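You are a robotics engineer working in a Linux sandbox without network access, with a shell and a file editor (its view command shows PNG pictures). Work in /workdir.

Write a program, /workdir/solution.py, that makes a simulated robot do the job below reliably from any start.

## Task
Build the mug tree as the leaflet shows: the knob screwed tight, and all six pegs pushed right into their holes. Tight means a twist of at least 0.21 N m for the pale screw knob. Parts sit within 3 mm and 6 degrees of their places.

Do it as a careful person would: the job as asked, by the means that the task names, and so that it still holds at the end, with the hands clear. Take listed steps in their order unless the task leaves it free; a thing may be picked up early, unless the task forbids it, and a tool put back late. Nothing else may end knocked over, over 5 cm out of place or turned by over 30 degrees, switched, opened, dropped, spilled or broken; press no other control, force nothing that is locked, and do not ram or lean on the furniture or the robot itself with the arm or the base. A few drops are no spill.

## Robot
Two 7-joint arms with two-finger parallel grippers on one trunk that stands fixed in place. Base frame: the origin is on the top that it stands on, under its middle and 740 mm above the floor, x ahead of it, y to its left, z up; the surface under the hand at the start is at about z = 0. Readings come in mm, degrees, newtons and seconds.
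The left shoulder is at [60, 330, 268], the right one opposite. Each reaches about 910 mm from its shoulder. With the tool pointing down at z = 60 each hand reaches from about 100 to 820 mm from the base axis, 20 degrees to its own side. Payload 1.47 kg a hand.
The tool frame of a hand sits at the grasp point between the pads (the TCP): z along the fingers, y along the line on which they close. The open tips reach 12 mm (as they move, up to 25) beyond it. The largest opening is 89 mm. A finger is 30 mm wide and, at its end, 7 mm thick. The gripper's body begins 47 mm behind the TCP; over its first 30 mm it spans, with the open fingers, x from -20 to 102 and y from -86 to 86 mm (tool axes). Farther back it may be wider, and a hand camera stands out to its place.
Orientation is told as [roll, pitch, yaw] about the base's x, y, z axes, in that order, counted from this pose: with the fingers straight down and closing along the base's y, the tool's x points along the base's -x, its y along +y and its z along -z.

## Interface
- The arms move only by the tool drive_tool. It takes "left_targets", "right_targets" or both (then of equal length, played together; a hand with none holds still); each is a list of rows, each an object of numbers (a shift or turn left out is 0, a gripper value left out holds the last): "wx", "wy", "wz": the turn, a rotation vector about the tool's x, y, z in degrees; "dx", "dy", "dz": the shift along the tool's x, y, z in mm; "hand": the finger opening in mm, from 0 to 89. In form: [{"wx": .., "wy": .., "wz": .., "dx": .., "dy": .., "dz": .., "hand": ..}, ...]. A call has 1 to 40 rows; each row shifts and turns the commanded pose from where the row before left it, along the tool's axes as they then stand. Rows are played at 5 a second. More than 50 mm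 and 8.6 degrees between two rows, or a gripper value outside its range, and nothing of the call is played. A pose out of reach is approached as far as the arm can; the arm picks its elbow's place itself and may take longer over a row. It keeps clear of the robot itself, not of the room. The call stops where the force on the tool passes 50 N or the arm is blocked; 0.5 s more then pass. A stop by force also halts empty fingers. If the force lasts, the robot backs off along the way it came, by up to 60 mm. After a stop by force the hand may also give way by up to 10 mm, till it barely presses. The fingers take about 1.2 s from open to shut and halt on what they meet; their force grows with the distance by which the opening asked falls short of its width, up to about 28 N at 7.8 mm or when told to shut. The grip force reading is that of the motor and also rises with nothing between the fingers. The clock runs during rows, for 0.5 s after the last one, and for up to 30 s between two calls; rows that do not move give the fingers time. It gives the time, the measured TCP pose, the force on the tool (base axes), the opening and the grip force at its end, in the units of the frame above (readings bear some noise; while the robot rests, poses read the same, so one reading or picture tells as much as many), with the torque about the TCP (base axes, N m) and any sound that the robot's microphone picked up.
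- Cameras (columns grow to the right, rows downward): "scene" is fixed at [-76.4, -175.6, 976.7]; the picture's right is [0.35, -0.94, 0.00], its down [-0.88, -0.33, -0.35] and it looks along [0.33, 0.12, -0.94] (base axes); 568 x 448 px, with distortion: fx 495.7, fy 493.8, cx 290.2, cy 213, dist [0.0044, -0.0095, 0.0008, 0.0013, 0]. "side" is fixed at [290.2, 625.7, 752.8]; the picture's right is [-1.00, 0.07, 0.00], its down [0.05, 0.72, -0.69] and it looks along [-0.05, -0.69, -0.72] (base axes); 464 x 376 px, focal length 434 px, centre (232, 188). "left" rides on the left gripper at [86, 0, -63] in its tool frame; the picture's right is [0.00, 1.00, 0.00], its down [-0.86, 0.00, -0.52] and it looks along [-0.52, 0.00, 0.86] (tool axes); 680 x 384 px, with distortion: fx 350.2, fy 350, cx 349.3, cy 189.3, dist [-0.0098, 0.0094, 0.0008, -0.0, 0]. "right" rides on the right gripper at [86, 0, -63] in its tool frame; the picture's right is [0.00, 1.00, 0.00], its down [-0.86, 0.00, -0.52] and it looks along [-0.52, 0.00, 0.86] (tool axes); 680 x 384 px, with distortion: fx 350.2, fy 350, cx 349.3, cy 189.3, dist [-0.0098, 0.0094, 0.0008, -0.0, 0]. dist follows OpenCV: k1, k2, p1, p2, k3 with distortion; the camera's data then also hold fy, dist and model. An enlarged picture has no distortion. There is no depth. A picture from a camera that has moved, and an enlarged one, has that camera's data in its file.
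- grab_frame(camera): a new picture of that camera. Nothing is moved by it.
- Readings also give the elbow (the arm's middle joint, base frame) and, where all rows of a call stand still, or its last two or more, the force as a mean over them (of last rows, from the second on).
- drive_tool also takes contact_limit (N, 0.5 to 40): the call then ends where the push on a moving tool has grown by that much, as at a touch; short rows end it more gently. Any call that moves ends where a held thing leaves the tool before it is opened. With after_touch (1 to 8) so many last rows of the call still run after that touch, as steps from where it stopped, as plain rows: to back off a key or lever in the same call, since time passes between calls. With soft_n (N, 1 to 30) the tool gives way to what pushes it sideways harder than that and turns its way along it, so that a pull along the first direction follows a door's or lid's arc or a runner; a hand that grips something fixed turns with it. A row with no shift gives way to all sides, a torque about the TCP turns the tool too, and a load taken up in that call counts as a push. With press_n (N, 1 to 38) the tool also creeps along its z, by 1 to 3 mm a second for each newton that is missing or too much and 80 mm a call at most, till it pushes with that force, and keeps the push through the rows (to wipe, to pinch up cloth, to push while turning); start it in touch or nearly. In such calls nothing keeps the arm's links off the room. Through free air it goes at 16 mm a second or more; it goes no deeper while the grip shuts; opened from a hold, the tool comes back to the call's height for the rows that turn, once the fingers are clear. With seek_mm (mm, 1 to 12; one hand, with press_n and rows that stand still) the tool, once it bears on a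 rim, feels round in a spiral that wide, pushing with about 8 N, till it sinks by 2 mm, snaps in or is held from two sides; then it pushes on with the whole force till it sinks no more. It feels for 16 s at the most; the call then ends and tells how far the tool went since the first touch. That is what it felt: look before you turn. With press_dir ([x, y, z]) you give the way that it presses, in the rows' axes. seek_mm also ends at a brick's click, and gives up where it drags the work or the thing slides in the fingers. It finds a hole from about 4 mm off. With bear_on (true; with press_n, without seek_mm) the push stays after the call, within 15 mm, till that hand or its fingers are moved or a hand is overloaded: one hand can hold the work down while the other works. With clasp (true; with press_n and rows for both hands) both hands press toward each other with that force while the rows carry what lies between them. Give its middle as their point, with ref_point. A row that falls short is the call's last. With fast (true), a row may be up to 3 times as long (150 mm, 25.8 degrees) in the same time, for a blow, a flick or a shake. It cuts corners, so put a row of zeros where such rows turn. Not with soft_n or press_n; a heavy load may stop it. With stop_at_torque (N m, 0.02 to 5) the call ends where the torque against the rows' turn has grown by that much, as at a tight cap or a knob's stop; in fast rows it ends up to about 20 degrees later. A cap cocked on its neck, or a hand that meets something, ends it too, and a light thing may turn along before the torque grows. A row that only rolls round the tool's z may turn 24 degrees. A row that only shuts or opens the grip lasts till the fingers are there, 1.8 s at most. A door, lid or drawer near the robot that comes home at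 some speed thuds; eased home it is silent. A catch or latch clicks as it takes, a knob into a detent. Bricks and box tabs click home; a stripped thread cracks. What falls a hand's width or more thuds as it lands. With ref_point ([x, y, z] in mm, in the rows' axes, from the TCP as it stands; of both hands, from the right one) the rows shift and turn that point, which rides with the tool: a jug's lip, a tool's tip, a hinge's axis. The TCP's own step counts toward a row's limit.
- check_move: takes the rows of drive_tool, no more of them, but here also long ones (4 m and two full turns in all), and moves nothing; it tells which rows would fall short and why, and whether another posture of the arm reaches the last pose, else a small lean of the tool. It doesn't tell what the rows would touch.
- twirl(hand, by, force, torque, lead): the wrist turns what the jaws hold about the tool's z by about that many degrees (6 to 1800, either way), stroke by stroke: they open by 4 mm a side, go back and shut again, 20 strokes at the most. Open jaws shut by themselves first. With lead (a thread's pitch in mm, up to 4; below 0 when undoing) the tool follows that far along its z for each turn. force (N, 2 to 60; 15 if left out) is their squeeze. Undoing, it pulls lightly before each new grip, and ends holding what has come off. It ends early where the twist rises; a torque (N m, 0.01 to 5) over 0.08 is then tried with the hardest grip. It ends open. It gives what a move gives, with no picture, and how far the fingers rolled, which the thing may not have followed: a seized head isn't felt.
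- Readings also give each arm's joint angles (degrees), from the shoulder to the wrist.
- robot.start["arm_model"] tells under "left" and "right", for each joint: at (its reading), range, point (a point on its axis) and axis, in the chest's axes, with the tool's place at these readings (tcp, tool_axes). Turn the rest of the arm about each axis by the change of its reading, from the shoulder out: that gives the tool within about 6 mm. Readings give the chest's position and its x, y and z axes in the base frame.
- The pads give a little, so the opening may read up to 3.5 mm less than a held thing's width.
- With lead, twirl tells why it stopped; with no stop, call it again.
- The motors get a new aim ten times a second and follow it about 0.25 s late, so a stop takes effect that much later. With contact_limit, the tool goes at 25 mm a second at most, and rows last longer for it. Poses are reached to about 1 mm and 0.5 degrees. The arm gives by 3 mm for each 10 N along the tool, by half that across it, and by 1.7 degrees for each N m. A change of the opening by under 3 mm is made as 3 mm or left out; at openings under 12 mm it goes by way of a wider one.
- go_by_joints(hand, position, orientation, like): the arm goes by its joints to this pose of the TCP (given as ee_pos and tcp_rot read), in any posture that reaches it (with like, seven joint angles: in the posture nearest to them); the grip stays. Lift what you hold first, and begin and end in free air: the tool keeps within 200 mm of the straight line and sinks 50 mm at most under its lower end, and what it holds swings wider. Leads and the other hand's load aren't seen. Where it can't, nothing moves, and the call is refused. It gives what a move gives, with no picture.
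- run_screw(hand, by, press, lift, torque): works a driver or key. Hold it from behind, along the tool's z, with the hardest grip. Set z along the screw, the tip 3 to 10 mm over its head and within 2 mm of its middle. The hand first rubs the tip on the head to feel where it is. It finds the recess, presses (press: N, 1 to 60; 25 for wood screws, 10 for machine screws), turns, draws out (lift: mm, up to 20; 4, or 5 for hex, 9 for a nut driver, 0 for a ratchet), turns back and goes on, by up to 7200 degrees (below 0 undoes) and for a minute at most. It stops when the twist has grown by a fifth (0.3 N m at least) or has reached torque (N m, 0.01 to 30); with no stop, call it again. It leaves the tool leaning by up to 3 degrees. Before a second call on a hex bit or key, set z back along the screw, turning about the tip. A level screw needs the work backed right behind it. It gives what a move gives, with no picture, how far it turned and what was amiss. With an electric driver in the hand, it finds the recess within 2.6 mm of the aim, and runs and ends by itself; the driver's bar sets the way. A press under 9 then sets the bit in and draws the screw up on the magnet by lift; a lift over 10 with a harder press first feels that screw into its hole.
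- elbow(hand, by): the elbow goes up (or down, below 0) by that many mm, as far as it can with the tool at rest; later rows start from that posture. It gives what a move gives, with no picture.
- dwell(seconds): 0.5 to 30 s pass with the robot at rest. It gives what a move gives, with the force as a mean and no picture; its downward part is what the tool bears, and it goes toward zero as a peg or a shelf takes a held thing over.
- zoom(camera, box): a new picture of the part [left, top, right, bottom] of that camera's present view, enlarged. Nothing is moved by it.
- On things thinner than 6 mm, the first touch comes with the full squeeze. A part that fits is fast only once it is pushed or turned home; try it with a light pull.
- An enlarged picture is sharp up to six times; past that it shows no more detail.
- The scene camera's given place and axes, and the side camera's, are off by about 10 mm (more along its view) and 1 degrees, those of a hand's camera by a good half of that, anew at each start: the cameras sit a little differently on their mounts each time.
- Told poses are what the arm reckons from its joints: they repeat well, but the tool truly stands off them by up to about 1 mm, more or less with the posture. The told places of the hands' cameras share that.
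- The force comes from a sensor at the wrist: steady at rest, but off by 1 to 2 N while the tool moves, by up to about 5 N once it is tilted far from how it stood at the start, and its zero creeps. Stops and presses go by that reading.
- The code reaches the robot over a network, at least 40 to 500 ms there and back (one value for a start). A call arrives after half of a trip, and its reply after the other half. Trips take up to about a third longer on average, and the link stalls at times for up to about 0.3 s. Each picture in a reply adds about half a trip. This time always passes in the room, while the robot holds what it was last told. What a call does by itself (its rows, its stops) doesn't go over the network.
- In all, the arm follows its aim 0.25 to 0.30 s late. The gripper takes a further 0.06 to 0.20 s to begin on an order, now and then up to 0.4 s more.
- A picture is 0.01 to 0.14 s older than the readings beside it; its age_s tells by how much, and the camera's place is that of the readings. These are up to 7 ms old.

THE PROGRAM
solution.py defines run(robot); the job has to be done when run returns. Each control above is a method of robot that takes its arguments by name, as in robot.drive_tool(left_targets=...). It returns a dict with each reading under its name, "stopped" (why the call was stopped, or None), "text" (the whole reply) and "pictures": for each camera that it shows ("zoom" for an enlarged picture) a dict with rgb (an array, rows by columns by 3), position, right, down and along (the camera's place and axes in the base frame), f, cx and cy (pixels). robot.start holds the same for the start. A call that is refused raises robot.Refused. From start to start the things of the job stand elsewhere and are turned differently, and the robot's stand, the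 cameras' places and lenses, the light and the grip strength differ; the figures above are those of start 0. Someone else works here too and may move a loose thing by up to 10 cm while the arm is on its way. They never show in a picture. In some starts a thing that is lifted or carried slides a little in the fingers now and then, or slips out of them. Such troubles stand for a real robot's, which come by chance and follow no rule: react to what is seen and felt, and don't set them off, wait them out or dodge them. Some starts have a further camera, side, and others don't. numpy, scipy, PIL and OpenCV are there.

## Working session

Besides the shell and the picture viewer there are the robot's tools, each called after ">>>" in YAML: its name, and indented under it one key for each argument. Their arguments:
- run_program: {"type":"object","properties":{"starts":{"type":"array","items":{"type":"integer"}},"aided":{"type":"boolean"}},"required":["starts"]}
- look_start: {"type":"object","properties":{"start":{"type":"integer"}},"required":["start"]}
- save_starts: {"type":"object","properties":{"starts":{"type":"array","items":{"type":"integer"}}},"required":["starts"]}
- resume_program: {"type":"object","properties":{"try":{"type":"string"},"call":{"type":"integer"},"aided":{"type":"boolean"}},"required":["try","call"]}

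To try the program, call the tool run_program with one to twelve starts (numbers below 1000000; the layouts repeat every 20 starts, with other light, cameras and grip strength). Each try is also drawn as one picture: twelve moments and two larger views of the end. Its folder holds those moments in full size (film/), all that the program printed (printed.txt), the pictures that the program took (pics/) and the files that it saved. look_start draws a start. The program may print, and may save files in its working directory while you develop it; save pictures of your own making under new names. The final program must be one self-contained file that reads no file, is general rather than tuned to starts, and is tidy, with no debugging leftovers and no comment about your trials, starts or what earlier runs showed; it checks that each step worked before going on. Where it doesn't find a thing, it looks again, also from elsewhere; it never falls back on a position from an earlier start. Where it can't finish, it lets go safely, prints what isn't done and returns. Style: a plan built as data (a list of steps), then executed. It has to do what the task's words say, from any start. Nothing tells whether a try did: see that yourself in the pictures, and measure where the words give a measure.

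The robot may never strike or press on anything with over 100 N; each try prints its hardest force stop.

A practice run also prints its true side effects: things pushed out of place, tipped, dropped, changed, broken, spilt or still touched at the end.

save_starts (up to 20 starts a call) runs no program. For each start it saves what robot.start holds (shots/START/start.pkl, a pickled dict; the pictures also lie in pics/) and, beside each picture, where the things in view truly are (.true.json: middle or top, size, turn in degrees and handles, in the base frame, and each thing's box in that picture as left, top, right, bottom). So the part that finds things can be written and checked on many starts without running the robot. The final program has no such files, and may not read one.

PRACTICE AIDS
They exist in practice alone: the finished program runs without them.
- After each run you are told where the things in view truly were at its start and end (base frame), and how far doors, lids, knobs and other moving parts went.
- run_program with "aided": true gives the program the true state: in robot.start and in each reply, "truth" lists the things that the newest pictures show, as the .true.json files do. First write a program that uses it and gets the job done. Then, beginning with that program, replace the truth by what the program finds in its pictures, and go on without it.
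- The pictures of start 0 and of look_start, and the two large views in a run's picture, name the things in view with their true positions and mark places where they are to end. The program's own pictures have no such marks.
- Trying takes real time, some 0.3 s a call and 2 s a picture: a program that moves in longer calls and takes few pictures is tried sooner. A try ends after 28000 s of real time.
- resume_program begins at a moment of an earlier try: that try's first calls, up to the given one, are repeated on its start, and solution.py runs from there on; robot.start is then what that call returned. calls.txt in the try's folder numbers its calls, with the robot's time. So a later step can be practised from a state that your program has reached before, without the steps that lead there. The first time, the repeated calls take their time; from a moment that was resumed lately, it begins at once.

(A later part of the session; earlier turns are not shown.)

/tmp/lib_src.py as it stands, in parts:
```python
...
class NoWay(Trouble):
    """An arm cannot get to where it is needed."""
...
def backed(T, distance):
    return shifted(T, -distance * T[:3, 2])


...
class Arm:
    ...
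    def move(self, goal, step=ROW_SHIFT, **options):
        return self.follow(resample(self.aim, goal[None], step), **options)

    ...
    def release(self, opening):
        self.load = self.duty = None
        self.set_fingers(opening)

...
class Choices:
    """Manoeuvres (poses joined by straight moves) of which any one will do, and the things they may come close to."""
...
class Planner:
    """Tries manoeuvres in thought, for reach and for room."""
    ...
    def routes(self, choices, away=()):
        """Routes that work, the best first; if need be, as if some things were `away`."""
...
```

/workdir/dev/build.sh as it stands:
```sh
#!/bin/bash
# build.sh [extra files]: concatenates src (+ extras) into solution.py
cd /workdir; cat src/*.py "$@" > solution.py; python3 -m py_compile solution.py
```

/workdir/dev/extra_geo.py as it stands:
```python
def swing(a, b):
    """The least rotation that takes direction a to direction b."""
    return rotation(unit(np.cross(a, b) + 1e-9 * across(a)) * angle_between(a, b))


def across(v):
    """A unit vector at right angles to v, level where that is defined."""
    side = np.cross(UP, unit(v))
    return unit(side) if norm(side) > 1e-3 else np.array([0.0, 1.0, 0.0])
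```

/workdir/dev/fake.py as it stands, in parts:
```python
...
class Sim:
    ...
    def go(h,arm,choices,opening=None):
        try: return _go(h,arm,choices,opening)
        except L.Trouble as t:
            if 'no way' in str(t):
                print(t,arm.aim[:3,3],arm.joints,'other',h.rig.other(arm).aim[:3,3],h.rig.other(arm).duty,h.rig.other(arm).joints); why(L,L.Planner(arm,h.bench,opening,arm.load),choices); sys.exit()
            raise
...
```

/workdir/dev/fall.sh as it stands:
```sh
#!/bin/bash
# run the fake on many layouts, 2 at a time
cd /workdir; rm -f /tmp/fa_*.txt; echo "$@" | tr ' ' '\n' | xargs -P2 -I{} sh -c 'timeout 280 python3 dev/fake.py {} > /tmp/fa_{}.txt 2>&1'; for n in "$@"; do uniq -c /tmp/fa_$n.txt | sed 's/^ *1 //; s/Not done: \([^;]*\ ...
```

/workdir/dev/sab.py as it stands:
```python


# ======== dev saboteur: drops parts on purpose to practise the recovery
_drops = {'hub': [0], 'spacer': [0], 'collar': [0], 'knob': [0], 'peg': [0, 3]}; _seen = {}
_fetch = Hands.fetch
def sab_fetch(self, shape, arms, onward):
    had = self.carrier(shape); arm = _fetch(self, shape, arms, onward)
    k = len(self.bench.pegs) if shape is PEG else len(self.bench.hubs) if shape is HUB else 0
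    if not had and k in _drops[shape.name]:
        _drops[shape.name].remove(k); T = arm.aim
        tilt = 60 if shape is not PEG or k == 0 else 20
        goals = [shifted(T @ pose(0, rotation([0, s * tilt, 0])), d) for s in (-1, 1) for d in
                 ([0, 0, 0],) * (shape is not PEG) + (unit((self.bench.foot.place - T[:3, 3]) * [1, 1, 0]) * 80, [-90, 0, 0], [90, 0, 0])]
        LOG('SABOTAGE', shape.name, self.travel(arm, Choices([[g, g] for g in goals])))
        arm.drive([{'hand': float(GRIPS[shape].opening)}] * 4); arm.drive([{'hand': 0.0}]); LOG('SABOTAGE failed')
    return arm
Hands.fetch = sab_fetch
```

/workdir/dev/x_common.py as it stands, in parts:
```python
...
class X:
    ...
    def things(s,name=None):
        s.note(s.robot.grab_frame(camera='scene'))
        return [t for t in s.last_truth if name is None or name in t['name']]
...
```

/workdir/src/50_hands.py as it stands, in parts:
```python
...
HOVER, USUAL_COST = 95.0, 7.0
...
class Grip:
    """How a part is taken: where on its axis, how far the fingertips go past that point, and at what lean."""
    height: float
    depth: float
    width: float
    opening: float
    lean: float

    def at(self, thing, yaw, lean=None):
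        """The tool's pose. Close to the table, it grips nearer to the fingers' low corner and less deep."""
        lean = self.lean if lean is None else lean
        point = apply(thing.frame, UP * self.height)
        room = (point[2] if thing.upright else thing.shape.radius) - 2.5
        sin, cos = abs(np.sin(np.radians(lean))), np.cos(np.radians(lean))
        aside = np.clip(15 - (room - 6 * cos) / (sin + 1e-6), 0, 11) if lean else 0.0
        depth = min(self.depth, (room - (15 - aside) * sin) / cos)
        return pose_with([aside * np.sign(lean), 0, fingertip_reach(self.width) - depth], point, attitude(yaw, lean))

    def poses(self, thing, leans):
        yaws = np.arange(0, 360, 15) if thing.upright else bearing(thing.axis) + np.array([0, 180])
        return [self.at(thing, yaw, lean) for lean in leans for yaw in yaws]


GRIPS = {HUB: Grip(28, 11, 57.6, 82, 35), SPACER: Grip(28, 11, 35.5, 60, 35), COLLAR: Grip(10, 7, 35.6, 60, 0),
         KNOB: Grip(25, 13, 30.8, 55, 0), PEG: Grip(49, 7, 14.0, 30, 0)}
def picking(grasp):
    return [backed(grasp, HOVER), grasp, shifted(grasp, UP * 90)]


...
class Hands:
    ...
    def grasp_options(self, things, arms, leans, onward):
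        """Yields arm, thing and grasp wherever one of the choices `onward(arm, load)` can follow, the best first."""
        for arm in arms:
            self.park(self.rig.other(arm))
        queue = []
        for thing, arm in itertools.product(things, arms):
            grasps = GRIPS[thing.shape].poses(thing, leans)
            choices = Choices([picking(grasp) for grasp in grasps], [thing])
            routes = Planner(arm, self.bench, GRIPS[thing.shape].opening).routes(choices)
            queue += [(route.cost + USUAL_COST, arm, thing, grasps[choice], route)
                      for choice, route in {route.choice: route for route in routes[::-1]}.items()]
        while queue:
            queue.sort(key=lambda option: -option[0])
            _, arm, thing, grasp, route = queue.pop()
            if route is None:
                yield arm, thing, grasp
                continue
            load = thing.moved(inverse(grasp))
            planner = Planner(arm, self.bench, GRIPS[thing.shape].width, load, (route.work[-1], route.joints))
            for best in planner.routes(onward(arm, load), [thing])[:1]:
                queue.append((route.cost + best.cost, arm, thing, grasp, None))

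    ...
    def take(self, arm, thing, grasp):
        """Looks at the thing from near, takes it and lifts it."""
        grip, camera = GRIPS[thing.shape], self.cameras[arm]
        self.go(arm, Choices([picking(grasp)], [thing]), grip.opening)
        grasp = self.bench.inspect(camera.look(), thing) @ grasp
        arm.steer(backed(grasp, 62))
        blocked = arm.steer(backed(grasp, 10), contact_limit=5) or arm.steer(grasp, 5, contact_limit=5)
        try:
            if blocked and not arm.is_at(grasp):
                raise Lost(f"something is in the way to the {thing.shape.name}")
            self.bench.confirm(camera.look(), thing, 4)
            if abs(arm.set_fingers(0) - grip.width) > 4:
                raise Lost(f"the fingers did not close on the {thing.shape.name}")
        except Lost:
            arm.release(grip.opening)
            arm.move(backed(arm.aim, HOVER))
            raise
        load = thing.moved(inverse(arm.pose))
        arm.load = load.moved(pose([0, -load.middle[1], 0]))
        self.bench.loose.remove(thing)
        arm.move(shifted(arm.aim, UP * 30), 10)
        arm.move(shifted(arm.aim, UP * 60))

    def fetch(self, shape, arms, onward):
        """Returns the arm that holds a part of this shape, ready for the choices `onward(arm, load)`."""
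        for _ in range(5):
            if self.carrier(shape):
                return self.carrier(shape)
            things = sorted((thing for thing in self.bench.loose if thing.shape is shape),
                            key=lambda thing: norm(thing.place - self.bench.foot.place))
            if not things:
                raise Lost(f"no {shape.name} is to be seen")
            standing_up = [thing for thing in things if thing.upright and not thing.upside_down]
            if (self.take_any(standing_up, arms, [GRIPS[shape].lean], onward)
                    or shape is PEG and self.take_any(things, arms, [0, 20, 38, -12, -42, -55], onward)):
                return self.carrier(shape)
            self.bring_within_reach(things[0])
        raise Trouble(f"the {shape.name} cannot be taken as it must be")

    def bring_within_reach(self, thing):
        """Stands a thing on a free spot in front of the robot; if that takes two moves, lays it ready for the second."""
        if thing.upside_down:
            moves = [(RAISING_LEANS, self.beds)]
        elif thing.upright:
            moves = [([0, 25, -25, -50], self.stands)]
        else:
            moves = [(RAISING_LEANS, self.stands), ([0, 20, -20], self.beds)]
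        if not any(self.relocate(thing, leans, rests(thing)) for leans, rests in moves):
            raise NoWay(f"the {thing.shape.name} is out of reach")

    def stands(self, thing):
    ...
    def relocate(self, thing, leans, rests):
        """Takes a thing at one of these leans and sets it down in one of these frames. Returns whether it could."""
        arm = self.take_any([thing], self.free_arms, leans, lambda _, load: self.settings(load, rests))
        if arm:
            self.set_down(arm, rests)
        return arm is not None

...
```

```bash
cd /workdir; for d in runs/01[5-9]* runs/02*; do echo "== $d $(tail -1 $d/calls.txt | cut -c1-40)"; sort $d/printed.txt | uniq -c | cut -c1-150 | head -8; done 2>/dev/null | head -120
```

```text
== runs/015_start1 112 147.6 s drive_tool
      1 Not done: lower hub onto the rod; long spacer onto the rod; upper hub onto the rod, its holes between the lower ones; short collar onto the ro
      1 [29, 143, 148] real 512 cpu 16
      6 hands clear: the right arm finds no way
      6 lower hub onto the rod: the hub does not go down the rod
== runs/015_start2 160 283.1 s drive_tool
      1 Not done: upper hub onto the rod, its holes between the lower ones; short collar onto the rod; knob onto its thread; knob tight; lower peg 1; 
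      1 [36, 89, 134, 277, 283] real 892 cpu 22
      6 hands clear: the right arm finds no way
      6 upper hub onto the rod, its holes between the lower ones: the hub does not go down the rod
== runs/015_start3 34 48.7 s check_move
      1 Not done: lower hub onto the rod; long spacer onto the rod; upper hub onto the rod, its holes between the lower ones; short collar onto the ro
      1 [27, 36, 36] real 154 cpu 21
      6 lower hub onto the rod: the left arm finds no way
== runs/015_start5 333 547.9 s drive_tool
      1 Not done: knob tight; lower peg 1; lower peg 2; lower peg 3; upper peg 1; upper peg 2; upper peg 3
      1 [32, 171, 211, 308, 386, 476, 541, 548] real 1713 cpu 45
      6 knob tight: the right arm finds no way
      5 lower hub onto the rod: the hub does not go down the rod
      3 upper hub onto the rod, its holes between the lower ones: the hub does not go down the rod
== runs/016_start1 177 282.0 s drive_tool
      1                 ~~~~~~^^^^^^^^^^^^^
      1              ~~~~~~~~^^^^^^
      1            ~~~~~~~~~^^^^^^^^^^^^^^^^
      1          ~~~~^^^^^^^
      1     action(builder, *arguments)
      1     arm.bear_down(FOOT_FORCE)
      1     if not carry_out(builder, *step):
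== runs/016_start12 167 248.9 s drive_tool
      1                 ~~~~~~^^^^^^^^^^^^^
      1              ~~~~~~~~^^^^^^
      1            ~~~~~~~~~^^^^^^^^^^^^^^^^
      1          ~~~~^^^^^^^
      1     action(builder, *arguments)
      1     arm.bear_down(FOOT_FORCE)
      1     if not carry_out(builder, *step):
== runs/016_start2 160 314.0 s drive_tool
      1                 ~~~~~~^^^^^^^^^^^^^
      1              ~~~~~~~~^^^^^^
      1            ~~~~~~~~~^^^^^^^^^^^^^^^^
      1          ~~~~^^^^^^^
      1     action(builder, *arguments)
      1     arm.bear_down(FOOT_FORCE)
      1     if not carry_out(builder, *step):
== runs/016_start3 36 47.9 s check_move
      1 Not done: lower hub onto the rod; long spacer onto the rod; upper hub onto the rod, its holes between the lower ones; short collar onto the ro
      1 [27, 35, 35] real 161 cpu 19
      6 lower hub onto the rod: the left arm finds no way
== runs/017_start1 463 831.7 s drive_tool
      1 Not done: knob tight; lower peg 1; lower peg 2; lower peg 3; upper peg 1; upper peg 2; upper peg 3
      1 [28, 73, 118, 176, 216, 266, 817, 832] real 4739 cpu 27
      6 knob tight: the knob does not get tight
== runs/017_start12 704 1102.2 s drive_tool
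      1 The mug tree is built.
      1 [27, 103, 149, 240, 277, 318, 742, 806, 865, 922, 976, 1035, 1092, 1102] real 7553 cpu 56
      4 knob tight: the knob does not get tight
      1 lower hub onto the rod: the hub binds on the rod
      1 upper hub onto the rod, its holes between the lower ones: the hub is not where it was
== runs/017_start2 561 1091.9 s drive_tool
      1 The mug tree is built.
      1 [36, 88, 134, 185, 235, 289, 592, 670, 743, 820, 931, 1004, 1080, 1092] real 7293 cpu 50
      2 knob tight: the knob does not get tight
      1 upper peg 1: the peg does not go into its hole
== runs/017_start3 561 804.6 s drive_tool
      1 Not done: upper peg 1; upper peg 2; upper peg 3
      1 [27, 69, 102, 175, 211, 250, 436, 494, 554, 608, 785, 805] real 4757 cpu 58
      1 knob tight: the knob does not get tight
      1 knob tight: the right arm fell short
      1 upper hub onto the rod, its holes between the lower ones: the left arm was stopped on its way
      6 upper peg 1: the peg does not go into its hole
== runs/018_start10 27 35.4 s grab_frame
      1             ~~~~~~~~~~~~~^^^^^^^^^^^^^^^^^^^^^^^^^^^^^^^^^^^^^^^^^^^^^^^^
      1             ~~~~~~~~~~~~~~~~~~^^^^^^^^^^^^^^^^^^^^^^^^^
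      1          ~~~~~~~~~~^^^^^^^
      1     b.fetch(HUB, [left], onward); hub = b.thread(left, 98, onward(left, left.load)); bench.stack.append(hub)
      1     grasp = self.bench.confirm(camera.look(), thing, 9) @ grasp
      1     if not (self.take_any(standing_up, arms, [GRIPS[shape].lean], onward)
      1     raise Lost(f"the {thing.shape.name} is not where it was")
== runs/018_start15 59 81.7 s drive_tool
      1                                ~~~~^^^^^^^^^^^^^^
      1          ~~~~~~~~~~^^^^^^^
      1     raise NoWay(f"the {arm.side} arm finds no way")
      1     start = choices.manoeuvres[b.go(arm, choices)][0] @ arm.load.frame
      1     try: experiment(robot)
      1   File "<frozen runpy>", line 203, in _run_module_as_main
== runs/018_start5 312 556.8 s dwell
      1          ~~~~~~~~~~^^^^^^^
      1        ~~~~^^^^^^^^^^^
      1     if step(-1.2, tag) < -7: break
      1     pull('pull')
      1     r = arm.drive(rows_for(arm.aim, np.array([shifted(arm.aim, -ax * d)] * 4))); arm.aim = shifted(arm.aim, -ax * d)
      1     raise Lost(f"the {name} slipped out of the fingers")
      1     try: experiment(robot)
== runs/018_start8 313 464.1 s dwell
      1          ~~~~~~~~~~^^^^^^^
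      1        ~~~~^^^^^^^^^^^
      1     if step(-1.2, tag) < -7: break
      1     pull('pull')
      1     r = arm.drive(rows_for(arm.aim, np.array([shifted(arm.aim, -ax * d)] * 4))); arm.aim = shifted(arm.aim, -ax * d)
      1     raise Lost(f"the {name} slipped out of the fingers")
      1     try: experiment(robot)
== runs/019_start10 134 193.7 s zoom
      1                      ~~~~~~~~~~~~^^^^^^^^^^^^^^^^^^^^^^^^^^^^^^^^^^^^^^^^^^^^^
      1                ~~~~~^^^^^^^^^^
      1          ~~~~~~~~~~^^^^^^^
      1     mouth = sight(2, 3); off = np.array([0, up, side]); pts = [(*p, 0) for p in SCOOP + [(end, 0)]]
      1     mouth, d = enter(up, side)
      1     raise Lost("a hub is not where it should be")
      1     return peg_frame(b.sight_hole(arm, hub, angle, shift, turn, [arm.carried]), angle, 0)
== runs/019_start28 202 287.1 s drive_tool
      1 after 13 N [('mug tree foot', [382.0, 55.0, 141.0], 0), ('pale peg hub', [382.0, 55.0, 123.0], 0), ('dark mug peg', [340.0, 31.0, 144.0], 50)]
```

```bash
cd /workdir; cat dev/lg.sh; grep -n "slipped" -B14 runs/020_start53/log.txt | cut -c1-220 | head -40; grep -c . runs/020_start44/log.txt; grep -n '!!!!!' runs/020_start44/log.txt | cut -c1-200; cat runs/020_start44/printed.txt
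```

```text
#!/bin/bash
# lg.sh RUN t0 t1 : compact log
awk -v a=$2 -v b=$3 '$1>=a && $1<=b' /workdir/runs/$1/log.txt | sed -E 's/STOP stopped in //; s/\((left|right) hand\): //; s/the force on the tool changed.*/TOUCH/; s/the torque grew.*/TORQUE/; s/; the commanded pose.*//; s/\{.contact_limit.: ([0-9.]+)\}/c\1/; s/\{.stop_at_torque.: ([0-9.]+)\}/t\1/; s/ \[.stops so far.*//; s/>move n/ n/; s/ +/ /g; s/\[ /[/g; s/ \]/]/g' | { if [ -z "$J" ]; then sed -E 's/ J\[[^]]*\]//'; else cat; fi; } | { if [ -z "$T" ]; then sed -E '/ PIC /s/ \[\(.*//'; else cat; fi; } | cut -c1-${W:-190}
25-  44.2 l take>go>travel n14  p[ 462.1  322.   113.3] F[ 0.2  0.1  0.1] tw0.01 o81.9 J[-16  -9   9 155 -96   3 -76]  
26-  44.2 PIC 7 left fetch>take>look [('foot',300,174,141,-98,0),('mallet',180,-449,120,45,0)]
27-  44.2    fit#3 inspect>confirm>settle v[7] ['hub'] d[ 2.7 -1.4  0. ] r[ 0.  0.  0.] -> [ 521.6  336.2    0. ] yaw15.0 ag0.98 n127
28-  46.1 l take>steer>move n3  p[ 483.3  325.5   85.7] F[ 0.1  0.1  0. ] tw0.02 o81.9 J[ -14    1    9  147 -116    6  -57]  
29-  48.9 l take>steer>move n3 {'contact_limit': 5} p[ 510.3  333.3   42.8] F[ 0.3  0.   0.1] tw0.01 o81.9 J[ -15   13   11  140 -129   11  -44]  
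30-  50.3 l take>steer>move n3 {'contact_limit': 5} p[ 517.1  335.    36.2] F[ 0.2 -0.1 -0.2] tw0.01 o81.9 J[ -16   15   11  137 -131   10  -42]  
31-  50.3 PIC 8 left fetch>take>look [('foot',300,174,141,-98,0),('mallet',180,-449,120,45,0)]
32-  50.3    fit#4 take>confirm>settle v[8] ['hub'] d[-0.6  0.3  0. ] r[ 0.  0.  0.] -> [ 521.   336.5    0. ] yaw15.0 ag0.82 n74
33-  52.9 l fetch>take>set_fingers n1  p[ 516.7  334.9   36.1] F[ 0.1 -0.2  0.2] tw0.01 o57.9 J[ -16   15   11  138 -131   10  -42]  
34-  54.7 l fetch>take>move n5  p[ 516.6  335.3   66.6] F[ 0.3  0.1 -1. ] tw0.01 o57.9 J[ -14   10    8  139 -120    7  -53]  
35-  56.2 l fetch>take>move n3  p[ 516.4  334.9  126.2] F[ 0.3  0.4 -1. ] tw0.01 o57.9 J[-12  -2   4 147 -82   4 -92]  
36-  59.5 l thread>go>travel n22  p[ 465.8  258.1  334.1] F[-0.1 -0.1 -0.3] tw-0.00 o27.9 J[  5 -25  18 131 -28  63 -99] STOP stopped in row 10 (left hand): the held thing left the tool; the commanded pose is now the ['h
37-  61.2 l thread>go>travel n0 {'seconds': 1.0} p[ 465.8  258.1  334.1] F[ 0.1 -0.2 -0.1] tw-0.00 o0.0 J[  5 -25  18 131 -28  63 -99]  
38-  61.2 r thread>go>travel n0 {'seconds': 1.0} p[ 320.1 -429.4  410.5] F[ 0.1 -0.2 -0.3] tw0.00 o88.5 J[  -3  -36  -11  118   -6   98 -102]  
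39:  61.2 !!!!! Lost the hub slipped out of the fingers
839
437: 566.0 !!!!! Misjudged the peg and its hole are far out of line
642: 712.5 !!!!! Misjudged the peg and its hole are far out of line
715: 784.4 !!!!! Lost something is in the way to the peg
780: 865.5 !!!!! Misjudged the peg and its hole are far out of line
lower peg 3: the peg and its hole are far out of line
upper peg 2: the peg and its hole are far out of line
upper peg 3: something is in the way to the peg
upper peg 3: the peg and its hole are far out of line
The mug tree is built.
[34, 82, 130, 170, 216, 303, 397, 456, 518, 616, 669, 748, 901, 914] real 4311 cpu 80
```

```bash
cd /workdir; cat > /tmp/e1.py <<'EOF'
import sys; sys.path.insert(0,'dev'); from ed import *
f='src/50_hands.py'
sub(f,'''    lean: float

    def at(''','''    lean: float

    @property
    def least_opening(self):
        return self.width + 9

    def at(''')
sub(f,'''routes = Planner(arm, self.bench, GRIPS[thing.shape].opening).routes(choices)
            queue +=''','''routes = Planner(arm, self.bench, GRIPS[thing.shape].least_opening).routes(choices)
            queue +=''')
sub(f,'''        grip, camera = GRIPS[thing.shape], self.cameras[arm]
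        self.go(arm, Choices([picking(grasp)], [thing]), grip.opening)
''','''        grip, camera, choices = GRIPS[thing.shape], self.cameras[arm], Choices([picking(grasp)], [thing])
        opening = grip.opening if Planner(arm, self.bench, grip.opening).routes(choices) else grip.least_opening
        self.go(arm, choices, opening)
''')
sub(f,'''            arm.release(grip.opening)
            arm.move(backed(arm.aim, HOVER))''','''            arm.release(opening)
            arm.move(backed(arm.aim, HOVER))''')
sub(f,'''            self.bring_within_reach(things[0])
''','''            if not any(self.bring_within_reach(thing) for thing in things):
                raise NoWay(f"the {shape.name} is out of reach")
''')
sub(f,'''        """Stands a thing on a free spot in front of the robot; if that takes two moves, lays it ready for the second."""
''','''        """Stands a thing on a free spot in front of the robot, or lays it ready for that. Returns whether it could."""
''')
sub(f,'''        if not any(self.relocate(thing, leans, rests(thing)) for leans, rests in moves):
            raise NoWay(f"the {thing.shape.name} is out of reach")
''','''        return any(self.relocate(thing, leans, rests(thing)) for leans, rests in moves)
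''')
EOF
python3 /tmp/e1.py; (SPY=1 X=/workdir/dev/sab.py timeout 500 python3 dev/fake.py 11 > /tmp/s11.txt 2>&1 &) ; dev/fall.sh 7 1 13 2>&1 | cut -c1-250; cat /tmp/s11.txt | uniq -c | cut -c1-250
```

```text
== layout 7 
lower peg 1: the right arm finds no way
   [32, 72, 110, 159, 192, 238, 338, 391, 441, 491, 526, 573, 624, 635] calls 370 pics 87 gap (5.5, 'left ball8 [308. 478.   7.] table t=171') j3 104 err 0.2 rolls [90, 90, 70, 70, 70, 70] cpu 98
== layout 1 
   [32, 70, 111, 149, 184, 226, 327, 376, 420, 467, 509, 556, 603, 612] calls 374 pics 87 gap (4.1, 'right ball12 [ 404. -288.  110.] cyl t=353') j3 76 err 0.2 rolls [89, 90, 90, 90, 90, 90] cpu 92
== layout 13 
   [31, 72, 110, 147, 181, 223, 326, 371, 417, 462, 494, 545, 592, 606] calls 359 pics 85 gap (4.5, 'right ball12 [194. -59. 110.] cyl t=352') j3 107 err 0.1 rolls [90, 90, 90, 90, 90, 88] cpu 60
      1 == layout 11 
      1 lower hub onto the rod: the hub slipped out of the fingers
      1 long spacer onto the rod: the spacer slipped out of the fingers
      1 upper hub onto the rod, its holes between the lower ones: the hub rests otherwise than it seemed
      1 upper hub onto the rod, its holes between the lower ones: the hub's holes lie otherwise than it seemed
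      1 short collar onto the rod: the collar slipped out of the fingers
      1 knob onto its thread: the knob slipped out of the fingers
      1 lower peg 1: the peg slipped out of the fingers
```

```bash
cd /workdir; sleep 45; uniq -c /tmp/s11.txt | tail -4 | cut -c1-250; dev/build.sh dev/spy.py
```

```text
      1 upper peg 3: the peg rests otherwise than it seemed
      1 The mug tree is built.
      1 [30, 114, 231, 330, 474, 596, 694, 810, 857, 911, 1011, 1070, 1157, 1168] real 205 cpu 166
      1    [30, 114, 231, 330, 474, 596, 694, 810, 857, 911, 1011, 1070, 1157, 1168] calls 678 pics 162 gap (4.4, 'right ball12 [ 238. -198.  110.] cyl t=724') j3 126 err 0.3 rolls [90, 90, 90, 70, 90, 90] cpu 205
```

>>> run_program:
  starts: [60,67,71,73]
  aided: true

```text
start 60: the program ran to its end; ended at 1113 s after 771 calls; force stops 0; side effects: none; picture: runs/021_start60/film.png
truly, at the start (base frame, mm): mug tree foot middle [268.0, -29.0, 141.0], turned -87.0 degrees; pale peg hub middle [356.0, 112.0, 25.0], turned -93.0 degrees; dark mug peg middle [196.0, -177.0, 56.0], turned 77.0 degrees; dark mug peg middle [185.0, -223.0, 56.0], turned 77.0 degrees; dark mug peg middle [174.0, -270.0, 56.0], turned 77.0 degrees; pale peg hub middle [50.0, 147.0, 25.0], turned -61.0 degrees; dark mug peg middle [242.0, -188.0, 56.0], turned 77.0 degrees; dark mug peg middle [231.0, -235.0, 56.0], turned 77.0 degrees; dark mug peg middle [220.0, -281.0, 56.0], turned 77.0 degrees; long red spacer middle [286.0, 244.0, 26.0], turned -155.0 degrees; short red collar middle [116.0, -91.0, 10.0], turned -6.0 degrees; pale screw knob middle [414.0, -169.0, 16.0], turned -115.0 degrees; mug tree leaflet middle [531.0, 143.0, 133.0], turned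 -91.0 degrees; peg block middle [208.0, -229.0, 14.0], turned -103.0 degrees
truly, at the end (base frame, mm): mug tree foot middle [277.0, -29.0, 141.0], turned 67.0 degrees; pale peg hub middle [276.0, -29.0, 225.0], turned 51.0 degrees; dark mug peg middle [246.0, -68.0, 143.0], turned -60.0 degrees; dark mug peg middle [227.0, -21.0, 245.0], turned -56.0 degrees; dark mug peg middle [294.0, -75.0, 245.0], turned -116.0 degrees; pale peg hub middle [276.0, -29.0, 123.0], turned -128.0 degrees; dark mug peg middle [258.0, 17.0, 143.0], turned -115.0 degrees; dark mug peg middle [325.0, -36.0, 143.0], turned 125.0 degrees; dark mug peg middle [308.0, 9.0, 245.0], turned -176.0 degrees; long red spacer middle [276.0, -29.0, 174.0], turned 79.0 degrees; short red collar middle [276.0, -29.0, 260.0], turned 167.0 degrees; pale screw knob middle [277.0, -29.0, 294.0], turned 126.0 degrees; round mallet middle [545.0, -590.0, 120.0], turned 90.0 degrees
upper peg 1: the peg does not go into its hole
upper peg 2: the peg does not go into its hole
upper peg 3: the peg does not go into its hole
upper peg 3: the peg does not go into its hole
upper peg 3: the peg is not where it was
The mug tree is built.
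[26, 73, 113, 156, 195, 306, 392, 447, 503, 561, 674, 834, 1102, 1113] real 7362 cpu 159

start 67: the program ran to its end; ended at 765 s after 578 calls; force stops 10, the hardest at 77 N; side effects: tree finial is still touched; picture: runs/021_start67/film.png
truly, at the start (base frame, mm): mug tree foot middle [335.0, 282.0, 141.0], turned -89.0 degrees; pale peg hub middle [237.0, 510.0, 25.0], turned 17.0 degrees; dark mug peg middle [272.0, 111.0, 56.0], turned 59.0 degrees; dark mug peg middle [247.0, 70.0, 56.0], turned 59.0 degrees; dark mug peg middle [221.0, 29.0, 56.0], turned 59.0 degrees; pale peg hub middle [176.0, 325.0, 25.0], turned -7.0 degrees; dark mug peg middle [313.0, 86.0, 56.0], turned 59.0 degrees; dark mug peg middle [287.0, 45.0, 56.0], turned 59.0 degrees; dark mug peg middle [262.0, 4.0, 56.0], turned 59.0 degrees; long red spacer middle [451.0, 220.0, 26.0], turned -126.0 degrees; short red collar middle [331.0, 473.0, 10.0], turned 45.0 degrees; pale screw knob middle [423.0, 158.0, 24.0], turned 103.0 degrees; round mallet middle [595.0, -240.0, 120.0], turned 90.0 degrees; mug tree leaflet middle [599.0, 540.0, 133.0], turned -85.0 degrees
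truly, at the end (base frame, mm): mug tree foot middle [469.0, 259.0, 143.0], turned 66.0 degrees; pale peg hub middle [468.0, 258.0, 125.0], turned -141.0 degrees; dark mug peg middle [270.0, 107.0, 56.0], turned 57.0 degrees; dark mug peg middle [243.0, 66.0, 56.0], turned 56.0 degrees; dark mug peg middle [217.0, 26.0, 56.0], turned 56.0 degrees; pale peg hub middle [470.0, 261.0, 227.0], turned 162.0 degrees; dark mug peg middle [310.0, 80.0, 56.0], turned 57.0 degrees; dark mug peg middle [284.0, 40.0, 56.0], turned 57.0 degrees; dark mug peg middle [257.0, 0.0, 56.0], turned 57.0 degrees; long red spacer middle [469.0, 259.0, 176.0], turned 71.0 degrees; short red collar middle [471.0, 261.0, 262.0], turned -131.0 degrees; pale screw knob middle [471.0, 262.0, 303.0], turned -11.0 degrees; mug tree leaflet middle [609.0, 542.0, 133.0], turned -83.0 degrees; peg block middle [263.0, 53.0, 14.0], turned -124.0 degrees
upper hub onto the rod, its holes between the lower ones: the hub is not where it was
knob onto its thread: the knob has not caught its thread
knob onto its thread: the tree is not where it was
knob onto its thread: the tree is not where it was
knob onto its thread: the tree is not where it was
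knob onto its thread: the tree is not where it was
knob onto its thread: the tree is not where it was
knob onto its thread: the tree is not where it was
knob onto its thread: the tree is not where it was
knob onto its thread: the tree is not where it was
knob onto its thread: the tree is not where it was
knob onto its thread: the tree is not where it was
knob onto its thread: the tree is not where it was
hands clear: the left arm was stopped on its way
hands clear: the left arm was stopped on its way
hands clear: the left arm fell short
hands clear: the left arm was stopped on its way
hands clear: the left arm was stopped on its way
hands clear: the left arm fell short
hands clear: the left arm was stopped on its way
hands clear: the left arm was stopped on its way
hands clear: the left arm was stopped on its way
hands clear: the left arm was stopped on its way
hands clear: the left arm was stopped on its way
hands clear: the left arm was stopped on its way
Not done: knob onto its thread; knob tight; lower peg 1; lower peg 2; lower peg 3; upper peg 1; upper peg 2; upper peg 3
[31, 79, 124, 238, 281, 587, 765] real 4185 cpu 118

start 71: the program ran to its end; ended at 1110 s after 772 calls; force stops 0; side effects: none; picture: runs/021_start71/film.png
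truly, at the start (base frame, mm): mug tree foot middle [194.0, 76.0, 141.0], turned -174.0 degrees; pale peg hub middle [262.0, 265.0, 25.0], turned -18.0 degrees; dark mug peg middle [235.0, -165.0, 56.0], turned 61.0 degrees; dark mug peg middle [211.0, -207.0, 56.0], turned 61.0 degrees; dark mug peg middle [188.0, -249.0, 56.0], turned 61.0 degrees; pale peg hub middle [288.0, 379.0, 25.0], turned -55.0 degrees; dark mug peg middle [277.0, -188.0, 56.0], turned 61.0 degrees; dark mug peg middle [253.0, -230.0, 56.0], turned 61.0 degrees; dark mug peg middle [230.0, -272.0, 56.0], turned 61.0 degrees; long red spacer middle [420.0, -75.0, 26.0], turned -100.0 degrees; short red collar middle [-28.0, 241.0, 10.0], turned -173.0 degrees; pale screw knob middle [259.0, -96.0, 24.0], turned 60.0 degrees; mug tree leaflet middle [498.0, 240.0, 133.0], turned -87.0 degrees; peg block middle [232.0, -219.0, 14.0], turned -119.0 degrees; round mallet middle [545.0, -490.0, 120.0], turned 90.0 degrees
truly, at the end (base frame, mm): mug tree foot middle [195.0, 71.0, 141.0], turned 6.0 degrees; pale peg hub middle [195.0, 71.0, 123.0], turned 119.0 degrees; dark mug peg middle [170.0, 28.0, 143.0], turned -24.0 degrees; dark mug peg middle [220.0, 113.0, 245.0], turned -38.0 degrees; dark mug peg middle [219.0, 28.0, 245.0], turned -143.0 degrees; pale peg hub middle [195.0, 71.0, 225.0], turned 179.0 degrees; dark mug peg middle [171.0, 114.0, 143.0], turned -108.0 degrees; dark mug peg middle [244.0, 70.0, 143.0], turned 132.0 degrees; dark mug peg middle [145.0, 71.0, 245.0], turned 132.0 degrees; long red spacer middle [195.0, 71.0, 174.0], turned 78.0 degrees; short red collar middle [195.0, 71.0, 260.0], turned 116.0 degrees; pale screw knob middle [195.0, 71.0,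 294.0], turned -37.0 degrees; round mallet middle [545.0, -490.0, 120.0], turned 90.0 degrees; mug tree leaflet middle [498.0, 240.0, 133.0], turned -87.0 degrees
upper peg 2: the peg does not go into its hole
upper peg 2: the peg does not go into its hole
upper peg 2: the peg is not where it was
upper peg 2: the peg does not go into its hole
upper peg 2: the peg is not where it was
The mug tree is built.
[27, 74, 114, 167, 246, 293, 372, 423, 503, 553, 608, 1040, 1097, 1110] real 5863 cpu 155

start 73: the program ran to its end; ended at 749 s after 452 calls; force stops 0; side effects: none; picture: runs/021_start73/film.png
truly, at the start (base frame, mm): mug tree foot middle [300.0, 174.0, 141.0], turned -98.0 degrees; pale peg hub middle [519.0, 335.0, 25.0], turned 14.0 degrees; dark mug peg middle [188.0, -30.0, 56.0], turned 67.0 degrees; dark mug peg middle [170.0, -75.0, 56.0], turned 67.0 degrees; dark mug peg middle [151.0, -119.0, 56.0], turned 67.0 degrees; pale peg hub middle [603.0, 269.0, 25.0], turned 91.0 degrees; dark mug peg middle [233.0, -49.0, 56.0], turned 67.0 degrees; dark mug peg middle [214.0, -93.0, 56.0], turned 67.0 degrees; dark mug peg middle [195.0, -138.0, 56.0], turned 67.0 degrees; long red spacer middle [563.0, 194.0, 26.0], turned -14.0 degrees; short red collar middle [422.0, 468.0, 10.0], turned 120.0 degrees; pale screw knob middle [405.0, -8.0, 24.0], turned 71.0 degrees; peg block middle [192.0, -84.0, 14.0], turned -113.0 degrees; mug tree leaflet middle [782.0, 112.0, 133.0], turned -123.0 degrees
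truly, at the end (base frame, mm): mug tree foot middle [301.0, 171.0, 141.0], turned 127.0 degrees; pale peg hub middle [301.0, 171.0, 123.0], turned -63.0 degrees; dark mug peg middle [324.0, 127.0, 143.0], turned 20.0 degrees; dark mug peg middle [328.0, 213.0, 143.0], turned -170.0 degrees; dark mug peg middle [275.0, 129.0, 245.0], turned 10.0 degrees; pale peg hub middle [301.0, 171.0, 225.0], turned -2.0 degrees; dark mug peg middle [252.0, 173.0, 143.0], turned -70.0 degrees; dark mug peg middle [351.0, 169.0, 245.0], turned 95.0 degrees; dark mug peg middle [278.0, 214.0, 245.0], turned 136.0 degrees; long red spacer middle [301.0, 171.0, 174.0], turned -49.0 degrees; short red collar middle [301.0, 171.0, 260.0], turned 67.0 degrees; pale screw knob middle [301.0, 171.0, 294.0], turned 46.0 degrees; round mallet middle [180.0, -449.0, 120.0], turned 45.0 degrees
upper peg 2: the peg and its hole are far out of line
The mug tree is built.
[28, 81, 127, 169, 205, 251, 344, 444, 503, 564, 604, 674, 739, 749] real 4388 cpu 72
```

```bash
cd /workdir; W=230 T=1 dev/lg.sh 021_start67 281 400
```

```text
 283.8 l grasp_options>park>travel n10 p[139.4 569.5 410.5] F[0. -0.2 0.6] tw-0.01 o59.5 
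 294.3 l take>go>travel n21 p[420.7 160.1 129.1] F[0.3 0.1 0.9] tw-0.00 o54.4 
 294.3 PIC 40 left fetch>take>look [('foot',336,283,141,-88,0),('hub',336,283,123,65,0),('hub',336,283,225,4,0),('spacer',336,283,174,-85,0),('collar',336,283,260,85,0),('mallet',595,-240,120,90,0)]
 294.3 fit#54 inspect>confirm>settle v[40] ['knob'] d[1.1 -2.3 0.] r[0. 0. 0.] -> [422.4 157.6 0.] yaw0.0 ag1.00 n94
 297.5 l take>steer n3 p[422.8 158.2 97.1] F[0.3 -0.2 0.6] tw-0.01 o54.4 
 300.2 l take>steer n3 c5 p[422.7 157.7 44.8] F[0.3 0. 0.4] tw-0.00 o54.4 
 301.3 l take>steer n2 c5 p[422.5 157.6 35.5] F[0.1 0.3 0.6] tw-0.00 o54.4 
 301.3 PIC 41 left fetch>take>look [('foot',336,283,141,-88,0),('hub',336,283,123,65,0),('hub',336,283,225,4,0),('spacer',336,283,174,-85,0),('collar',336,283,260,85,0),('mallet',595,-240,120,90,0)]
 301.3 fit#55 take>confirm>settle v[41] ['knob'] d[-0.6 0.2 0.] r[0. 0. 0.] -> [421.8 157.9 0.] yaw0.0 ag1.00 n113
 303.0 l fetch>take>set_fingers n1 p[422.4 157.7 35.5] F[0.1 -0.3 0.9] tw-0.00 o31.4 
 304.7 l fetch>take n5 p[422. 157.6 65.5] F[0.1 -0.1 0.4] tw-0.01 o31.4 
 305.9 l fetch>take n3 p[421.9 157.3 126.1] F[0. 0. 0.3] tw-0.01 o31.4 
 309.5 l sight_rod>go>travel n12 p[358.9 315. 341.1] F[0.1 0. 0.5] tw-0.00 o31.4 
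 309.5 PIC 42 left sight_rod>measure_load>look [('foot',336,283,141,-88,0),('hub',336,283,123,65,0),('hub',336,283,225,4,0),('spacer',336,283,174,-85,0),('collar',336,283,260,85,0),('knob',359,315,330,83,0)]
 309.5 held v42 knob [0.6 0. 11.5] -> [1.2 -0. 10.8] turn0.0 ag1.00
 309.5 fit#56 measure_held
 310.7 l thread>sight_rod n1 p[359. 314.8 341.] F[0.2 -0.3 0.5] tw-0.00 o31.4 
 312.1 l thread>sight_rod n4 p[312.5 249.4 339.8] F[0.5 -0.1 0.1] tw-0.00 o31.4 
 312.1 PIC 43 left sight_rod>measure_load>look [('foot',336,283,141,-88,0),('hub',336,283,123,65,0),('hub',336,283,225,4,0),('spacer',336,283,174,-85,0),('collar',336,283,260,85,0),('knob',313,250,329,83,0)]
 312.1 held v43 knob [1.2 -0. 10.8] -> [1. -0. 11.1] turn0.0 ag1.00
 312.1 fit#57 measure_held
 312.1 fit#58 thread>sight_rod>measure_tree v[42, 43] ['rod', 'collar'] d[0.5 0.6 0.2] r[0. 0. 0.] -> [335.9 283. 0.2] yaw0.0 ag0.94 n231
 313.9 l thread>steer n3 p[337.4 282.5 338.3] F[0.1 -0.4 0.5] tw0.00 o31.4 
 315.0 l thread>steer n1 c8 p[336.4 283. 327.7] F[0.4 0. 0.4] tw-0.01 o31.4 
 316.0 l thread>steer n1 c8 p[336.8 281.5 319.9] F[0.2 0. 0.3] tw-0.01 o31.4 
 317.8 l thread>sink n4 c8 p[336.6 282.5 313.2] F[-0.6 0.4 -3.5] tw0.00 o31.4 row 4 TOUCH
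 326.5 l start_knob n40 p[337.3 283.2 312.3] F[-0.4 0.1 -2.3] tw-0.04 o31.4 
 327.8 l start_knob n3 p[337.4 282.9 312.1] F[0.7 -0.3 -3.] tw0.01 o31.4 
 329.0 l start_knob n3 p[336.8 282.1 315.5] F[0. -0.2 -8.1] tw-0.02 o31.4 
 330.3 l start_knob>rest n3 p[336.8 282.5 315.3] F[0.1 0. -7.] tw-0.01 o31.4 
 331.3 l start_knob n2 p[336.8 282.9 312.6] F[0.1 0.2 -7.4] tw-0.00 o31.4 
 332.6 l start_knob>rest n3 p[336.8 282.8 312.7] F[0.2 0.1 -7.2] tw-0.00 o31.4 
 333.9 l start_knob n3 p[336.5 282.6 339.6] F[0.3 0. -7.1] tw-0.01 o31.4 
 333.9 !!!!! Trouble the knob has not caught its thread
 342.7 l sight_rod>go>travel n39 p[371.7 263.9 343.5] F[-0.1 0.2 -7.2] tw0.00 o31.4 
 342.7 PIC 44 left sight_rod>measure_load>look [('foot',374,266,172,143,1),('hub',374,266,155,-64,1),('hub',373,265,257,-124,1),('spacer',373,266,206,146,1),('collar',373,265,292,-44,1),('knob',372,265,332,3,1)]
 342.7 held v44 knob [1. -0. 11.1] -> [1.1 -0.1 11.4] turn0.0 ag1.00
 342.7 fit#59 measure_held
 343.9 l thread>sight_rod n1 p[372.2 264.2 341.5] F[0. 0.1 -7.1] tw-0.01 o31.4 
 345.5 l thread>sight_rod n4 p[299.1 298.3 341.4] F[0.3 0.1 -7.3] tw-0.01 o31.4 
 345.5 PIC 45 left sight_rod>measure_load>look [('foot',301,300,170,143,1),('hub',301,300,153,-64,1),('hub',300,299,255,-124,1),('spacer',301,300,204,146,1),('collar',300,299,290,-44,1),('knob',300,299,330,3,1)]
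 345.5 held v45 knob [1.1 -0.1 11.4] -> [1.2 -0. 11.4] turn0.1 ag1.00
 345.5 fit#60 measure_held
 345.5 fit#61 thread>sight_rod>measure_tree v[44, 45] ['rod', 'collar'] d[8.1 -4. 0.] r[0. 0. 0.] -> [344. 279. 0.] yaw0.0 ag0.24 n233
 345.5 !!!!! Lost the tree is not where it was
 349.9 l views_from_above>park>travel n10 p[140.6 568.2 412.8] F[0.2 0.2 -7.2] tw-0.01 o31.4 
 353.0 r survey>views_from_above>travel n11 p[399.2 -229.6 411.3] F[0. 0.4 0.6] tw0.00 o19.8 
 353.0 PIC 46 right survey>views_from_above>look [('foot',142,570,241,124,0),('hub',142,570,224,-84,0),('hub',141,570,326,-144,0),('spacer',142,570,275,127,0),('collar',141,569,361,-63,0),('knob',141,569,401,-17,0),('mallet',595,-
 356.3 r survey>views_from_above>travel n11 p[308.9 -130.1 411.1] F[0.2 0.4 0.1] tw0.01 o54.7 
 356.3 PIC 47 right survey>views_from_above>look [('foot',142,570,241,124,0),('hub',142,570,224,-84,0),('hub',141,569,326,-144,0),('spacer',142,570,275,127,0),('collar',141,569,361,-63,0),('knob',141,569,401,-17,0)]
 358.8 r survey>views_from_above>travel n7 p[308.5 -350.3 409.9] F[0.1 0.7 -0.3] tw-0.00 o89.0 
 358.8 PIC 48 right survey>views_from_above>look [('foot',142,570,241,124,0),('hub',142,570,224,-84,0),('hub',141,569,326,-144,0),('spacer',142,570,275,127,0),('collar',141,569,361,-63,0),('knob',141,569,401,-17,0)]
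 358.8 fit#62 place_foot>find_foot>settle v[46, 47, 48] ['foot'] d[3.9 6.3 0.] r[0. 0. 0.] -> [711.9 -480.7 0.] yaw0.0 ag0.30 n138
 358.8 fit#63 place_foot>find_foot>settle v[46, 47, 48] ['foot'] d[5.5 8.4 0.] r[0. 0. 0.] -> [720.5 -611.6 0.] yaw0.0 ag0.25 n93
 358.8 STOCK foot [335.9 283.] [('peg', 311, 87, 56, 0), ('peg', 289, 43, 56, 0), ('peg', 248, 71, 56, 0), ('peg', 273, 111, 56, 0), ('peg', 261, 6, 56, 0), ('peg', 227, 25, 56, 0), ('mallet', 590, -244, 122, 0)] leaflet (array([5
 363.4 r go>park>travel n4 p[319.1 -429.9 410.7] F[-0.2 0.7 0.5] tw-0.01 o89.0 
 367.6 l sight_rod>go>travel n12 p[374.8 291.1 344.3] F[0.6 0.3 -7.3] tw-0.02 o31.4 
 367.6 PIC 49 left sight_rod>measure_load>look [('foot',375,291,173,180,0),('hub',375,291,155,-28,0),('hub',375,291,257,-88,0),('spacer',375,291,206,-178,0),('collar',375,291,292,-8,0),('knob',375,292,333,43,0)]
 367.6 held v49 knob [1.2 -0. 11.4] -> [1. -0.1 11.7] turn0.1 ag1.00
 367.6 fit#64 measure_held
 368.8 l thread>sight_rod n1 p[374.8 291.1 341.5] F[0.5 0.4 -7.2] tw-0.01 o31.4 
 370.2 l thread>sight_rod n4 p[297.4 270.2 341.4] F[0.2 0.4 -7.5] tw-0.01 o31.4 
 370.2 PIC 50 left sight_rod>measure_load>look [('foot',298,270,170,180,0),('hub',298,270,152,-28,0),('hub',298,270,254,-88,0),('spacer',298,270,203,-178,0),('collar',298,270,289,-8,0),('knob',298,271,330,43,0)]
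 370.2 held v50 knob [1. -0.1 11.7] -> [1. -0.1 11.7] turn0.1 ag1.00
 370.2 fit#65 measure_held
 370.2 fit#66 thread>sight_rod>measure_tree v[49, 50] ['rod', 'collar'] d[-8.9 -0. -0.1] r[0. 0. 0.] -> [327. 283. -0.1] yaw0.0 ag0.25 n232
 370.2 !!!!! Lost the tree is not where it was
 374.9 l views_from_above>park>travel n12 p[140.8 569.2 412.7] F[0.3 0.1 -7.] tw-0.02 o31.4 
 378.0 r survey>views_from_above>travel n11 p[399.5 -229.4 411.] F[0.3 0.6 0.1] tw0.01 o19.5 
 378.0 PIC 51 right survey>views_from_above>look [('foot',140,571,241,121,0),('hub',140,571,223,-86,0),('hub',140,570,325,-147,0),('spacer',140,570,274,124,0),('collar',141,570,360,-66,0),('knob',141,570,401,-18,0),('mallet',595,-
 381.3 r survey>views_from_above>travel n11 p[308.7 -129.6 411.] F[-0.4 0.9 0.1] tw0.00 o54.7 
 381.3 PIC 52 right survey>views_from_above>look [('foot',140,570,241,121,0),('hub',140,571,223,-86,0),('hub',141,570,325,-147,0),('spacer',140,570,274,124,0),('collar',141,570,360,-66,0),('knob',141,570,401,-18,0)]
 383.9 r survey>views_from_above>travel n7 p[308.8 -350.1 410.4] F[-0.1 1. -0.1] tw0.00 o89.0 
 383.9 PIC 53 right survey>views_from_above>look [('foot',140,570,241,121,0),('hub',140,570,223,-86,0),('hub',141,570,325,-147,0),('spacer',140,570,274,124,0),('collar',141,570,360,-66,0),('knob',141,570,401,-18,0)]
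 383.9 fit#67 place_foot>find_foot>settle v[51, 52, 53] ['foot'] d[8.3 -4.6 0.] r[0. 0. 0.] -> [723.3 -533.6 0.] yaw0.0 ag0.33 n111
 383.9 fit#68 place_foot>find_foot>settle v[51, 52, 53] ['foot'] d[2.2 -6.1 0.] r[0. 0. 0.] -> [598.2 -479.1 0.] yaw0.0 ag0.45 n158
 383.9 STOCK foot [335.9 283.] [('peg', 272, 111, 56, 0), ('peg', 312, 87, 56, 0), ('peg', 247, 70, 56, 0), ('peg', 287, 46, 56, 0), ('peg', 221, 30, 56, 0), ('peg', 261, 6, 56, 0), ('mallet', 590, -244, 122, 0)] leaflet (array([5
 388.6 r go>park>travel n4 p[318.5 -430. 410.3] F[0.4 0.8 0.3] tw-0.01 o89.0 
 392.1 l sight_rod>go>travel n12 p[376.5 291.6 344.8] F[0.2 0.2 -7.4] tw-0.00 o31.4 
 392.1 PIC 54 left sight_rod>measure_load>look [('foot',377,290,174,177,1),('hub',377,289,156,-31,1),('hub',377,291,258,-91,1),('spacer',377,290,207,179,1),('collar',377,291,293,-10,1),('knob',377,292,333,42,1)]
 392.1 held v54 knob [1. -0.1 11.7] -> [0.7 -0.1 12.1] turn0.1 ag1.00
 392.1 fit#69 measure_held
 394.2 l thread>sight_rod n1 p[375.3 292.3 341.9] F[0.2 0.6 -7.2] tw-0.01 o31.4 
 395.6 l thread>sight_rod n4 p[297.7 271.5 341.6] F[0.2 0.4 -7.2] tw-0.01 o31.4 
 395.6 PIC 55 left sight_rod>measure_load>look [('foot',298,270,170,177,1),('hub',298,270,152,-31,1),('hub',298,271,254,-91,1),('spacer',298,271,203,179,1),('collar',298,272,289,-10,1),('knob',298,272,330,42,1)]
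 395.6 held v55 knob [0.7 -0.1 12.1] -> [0.6 -0.1 12.2] turn0.1 ag0.99
 395.6 fit#70 measure_held
 395.6 fit#71 thread>sight_rod>measure_tree v[54, 55] ['rod', 'collar'] d[8.2 1.6 -0.1] r[0. 0. 0.] -> [344.1 284.6 -0.1] yaw0.0 ag0.24 n232
 395.6 !!!!! Lost the tree is not where it was
 399.6 l views_from_above>park>travel n12 p[139.6 568.9 412.1] F[0.3 0.3 -7.4] tw0.00 o31.4 
```

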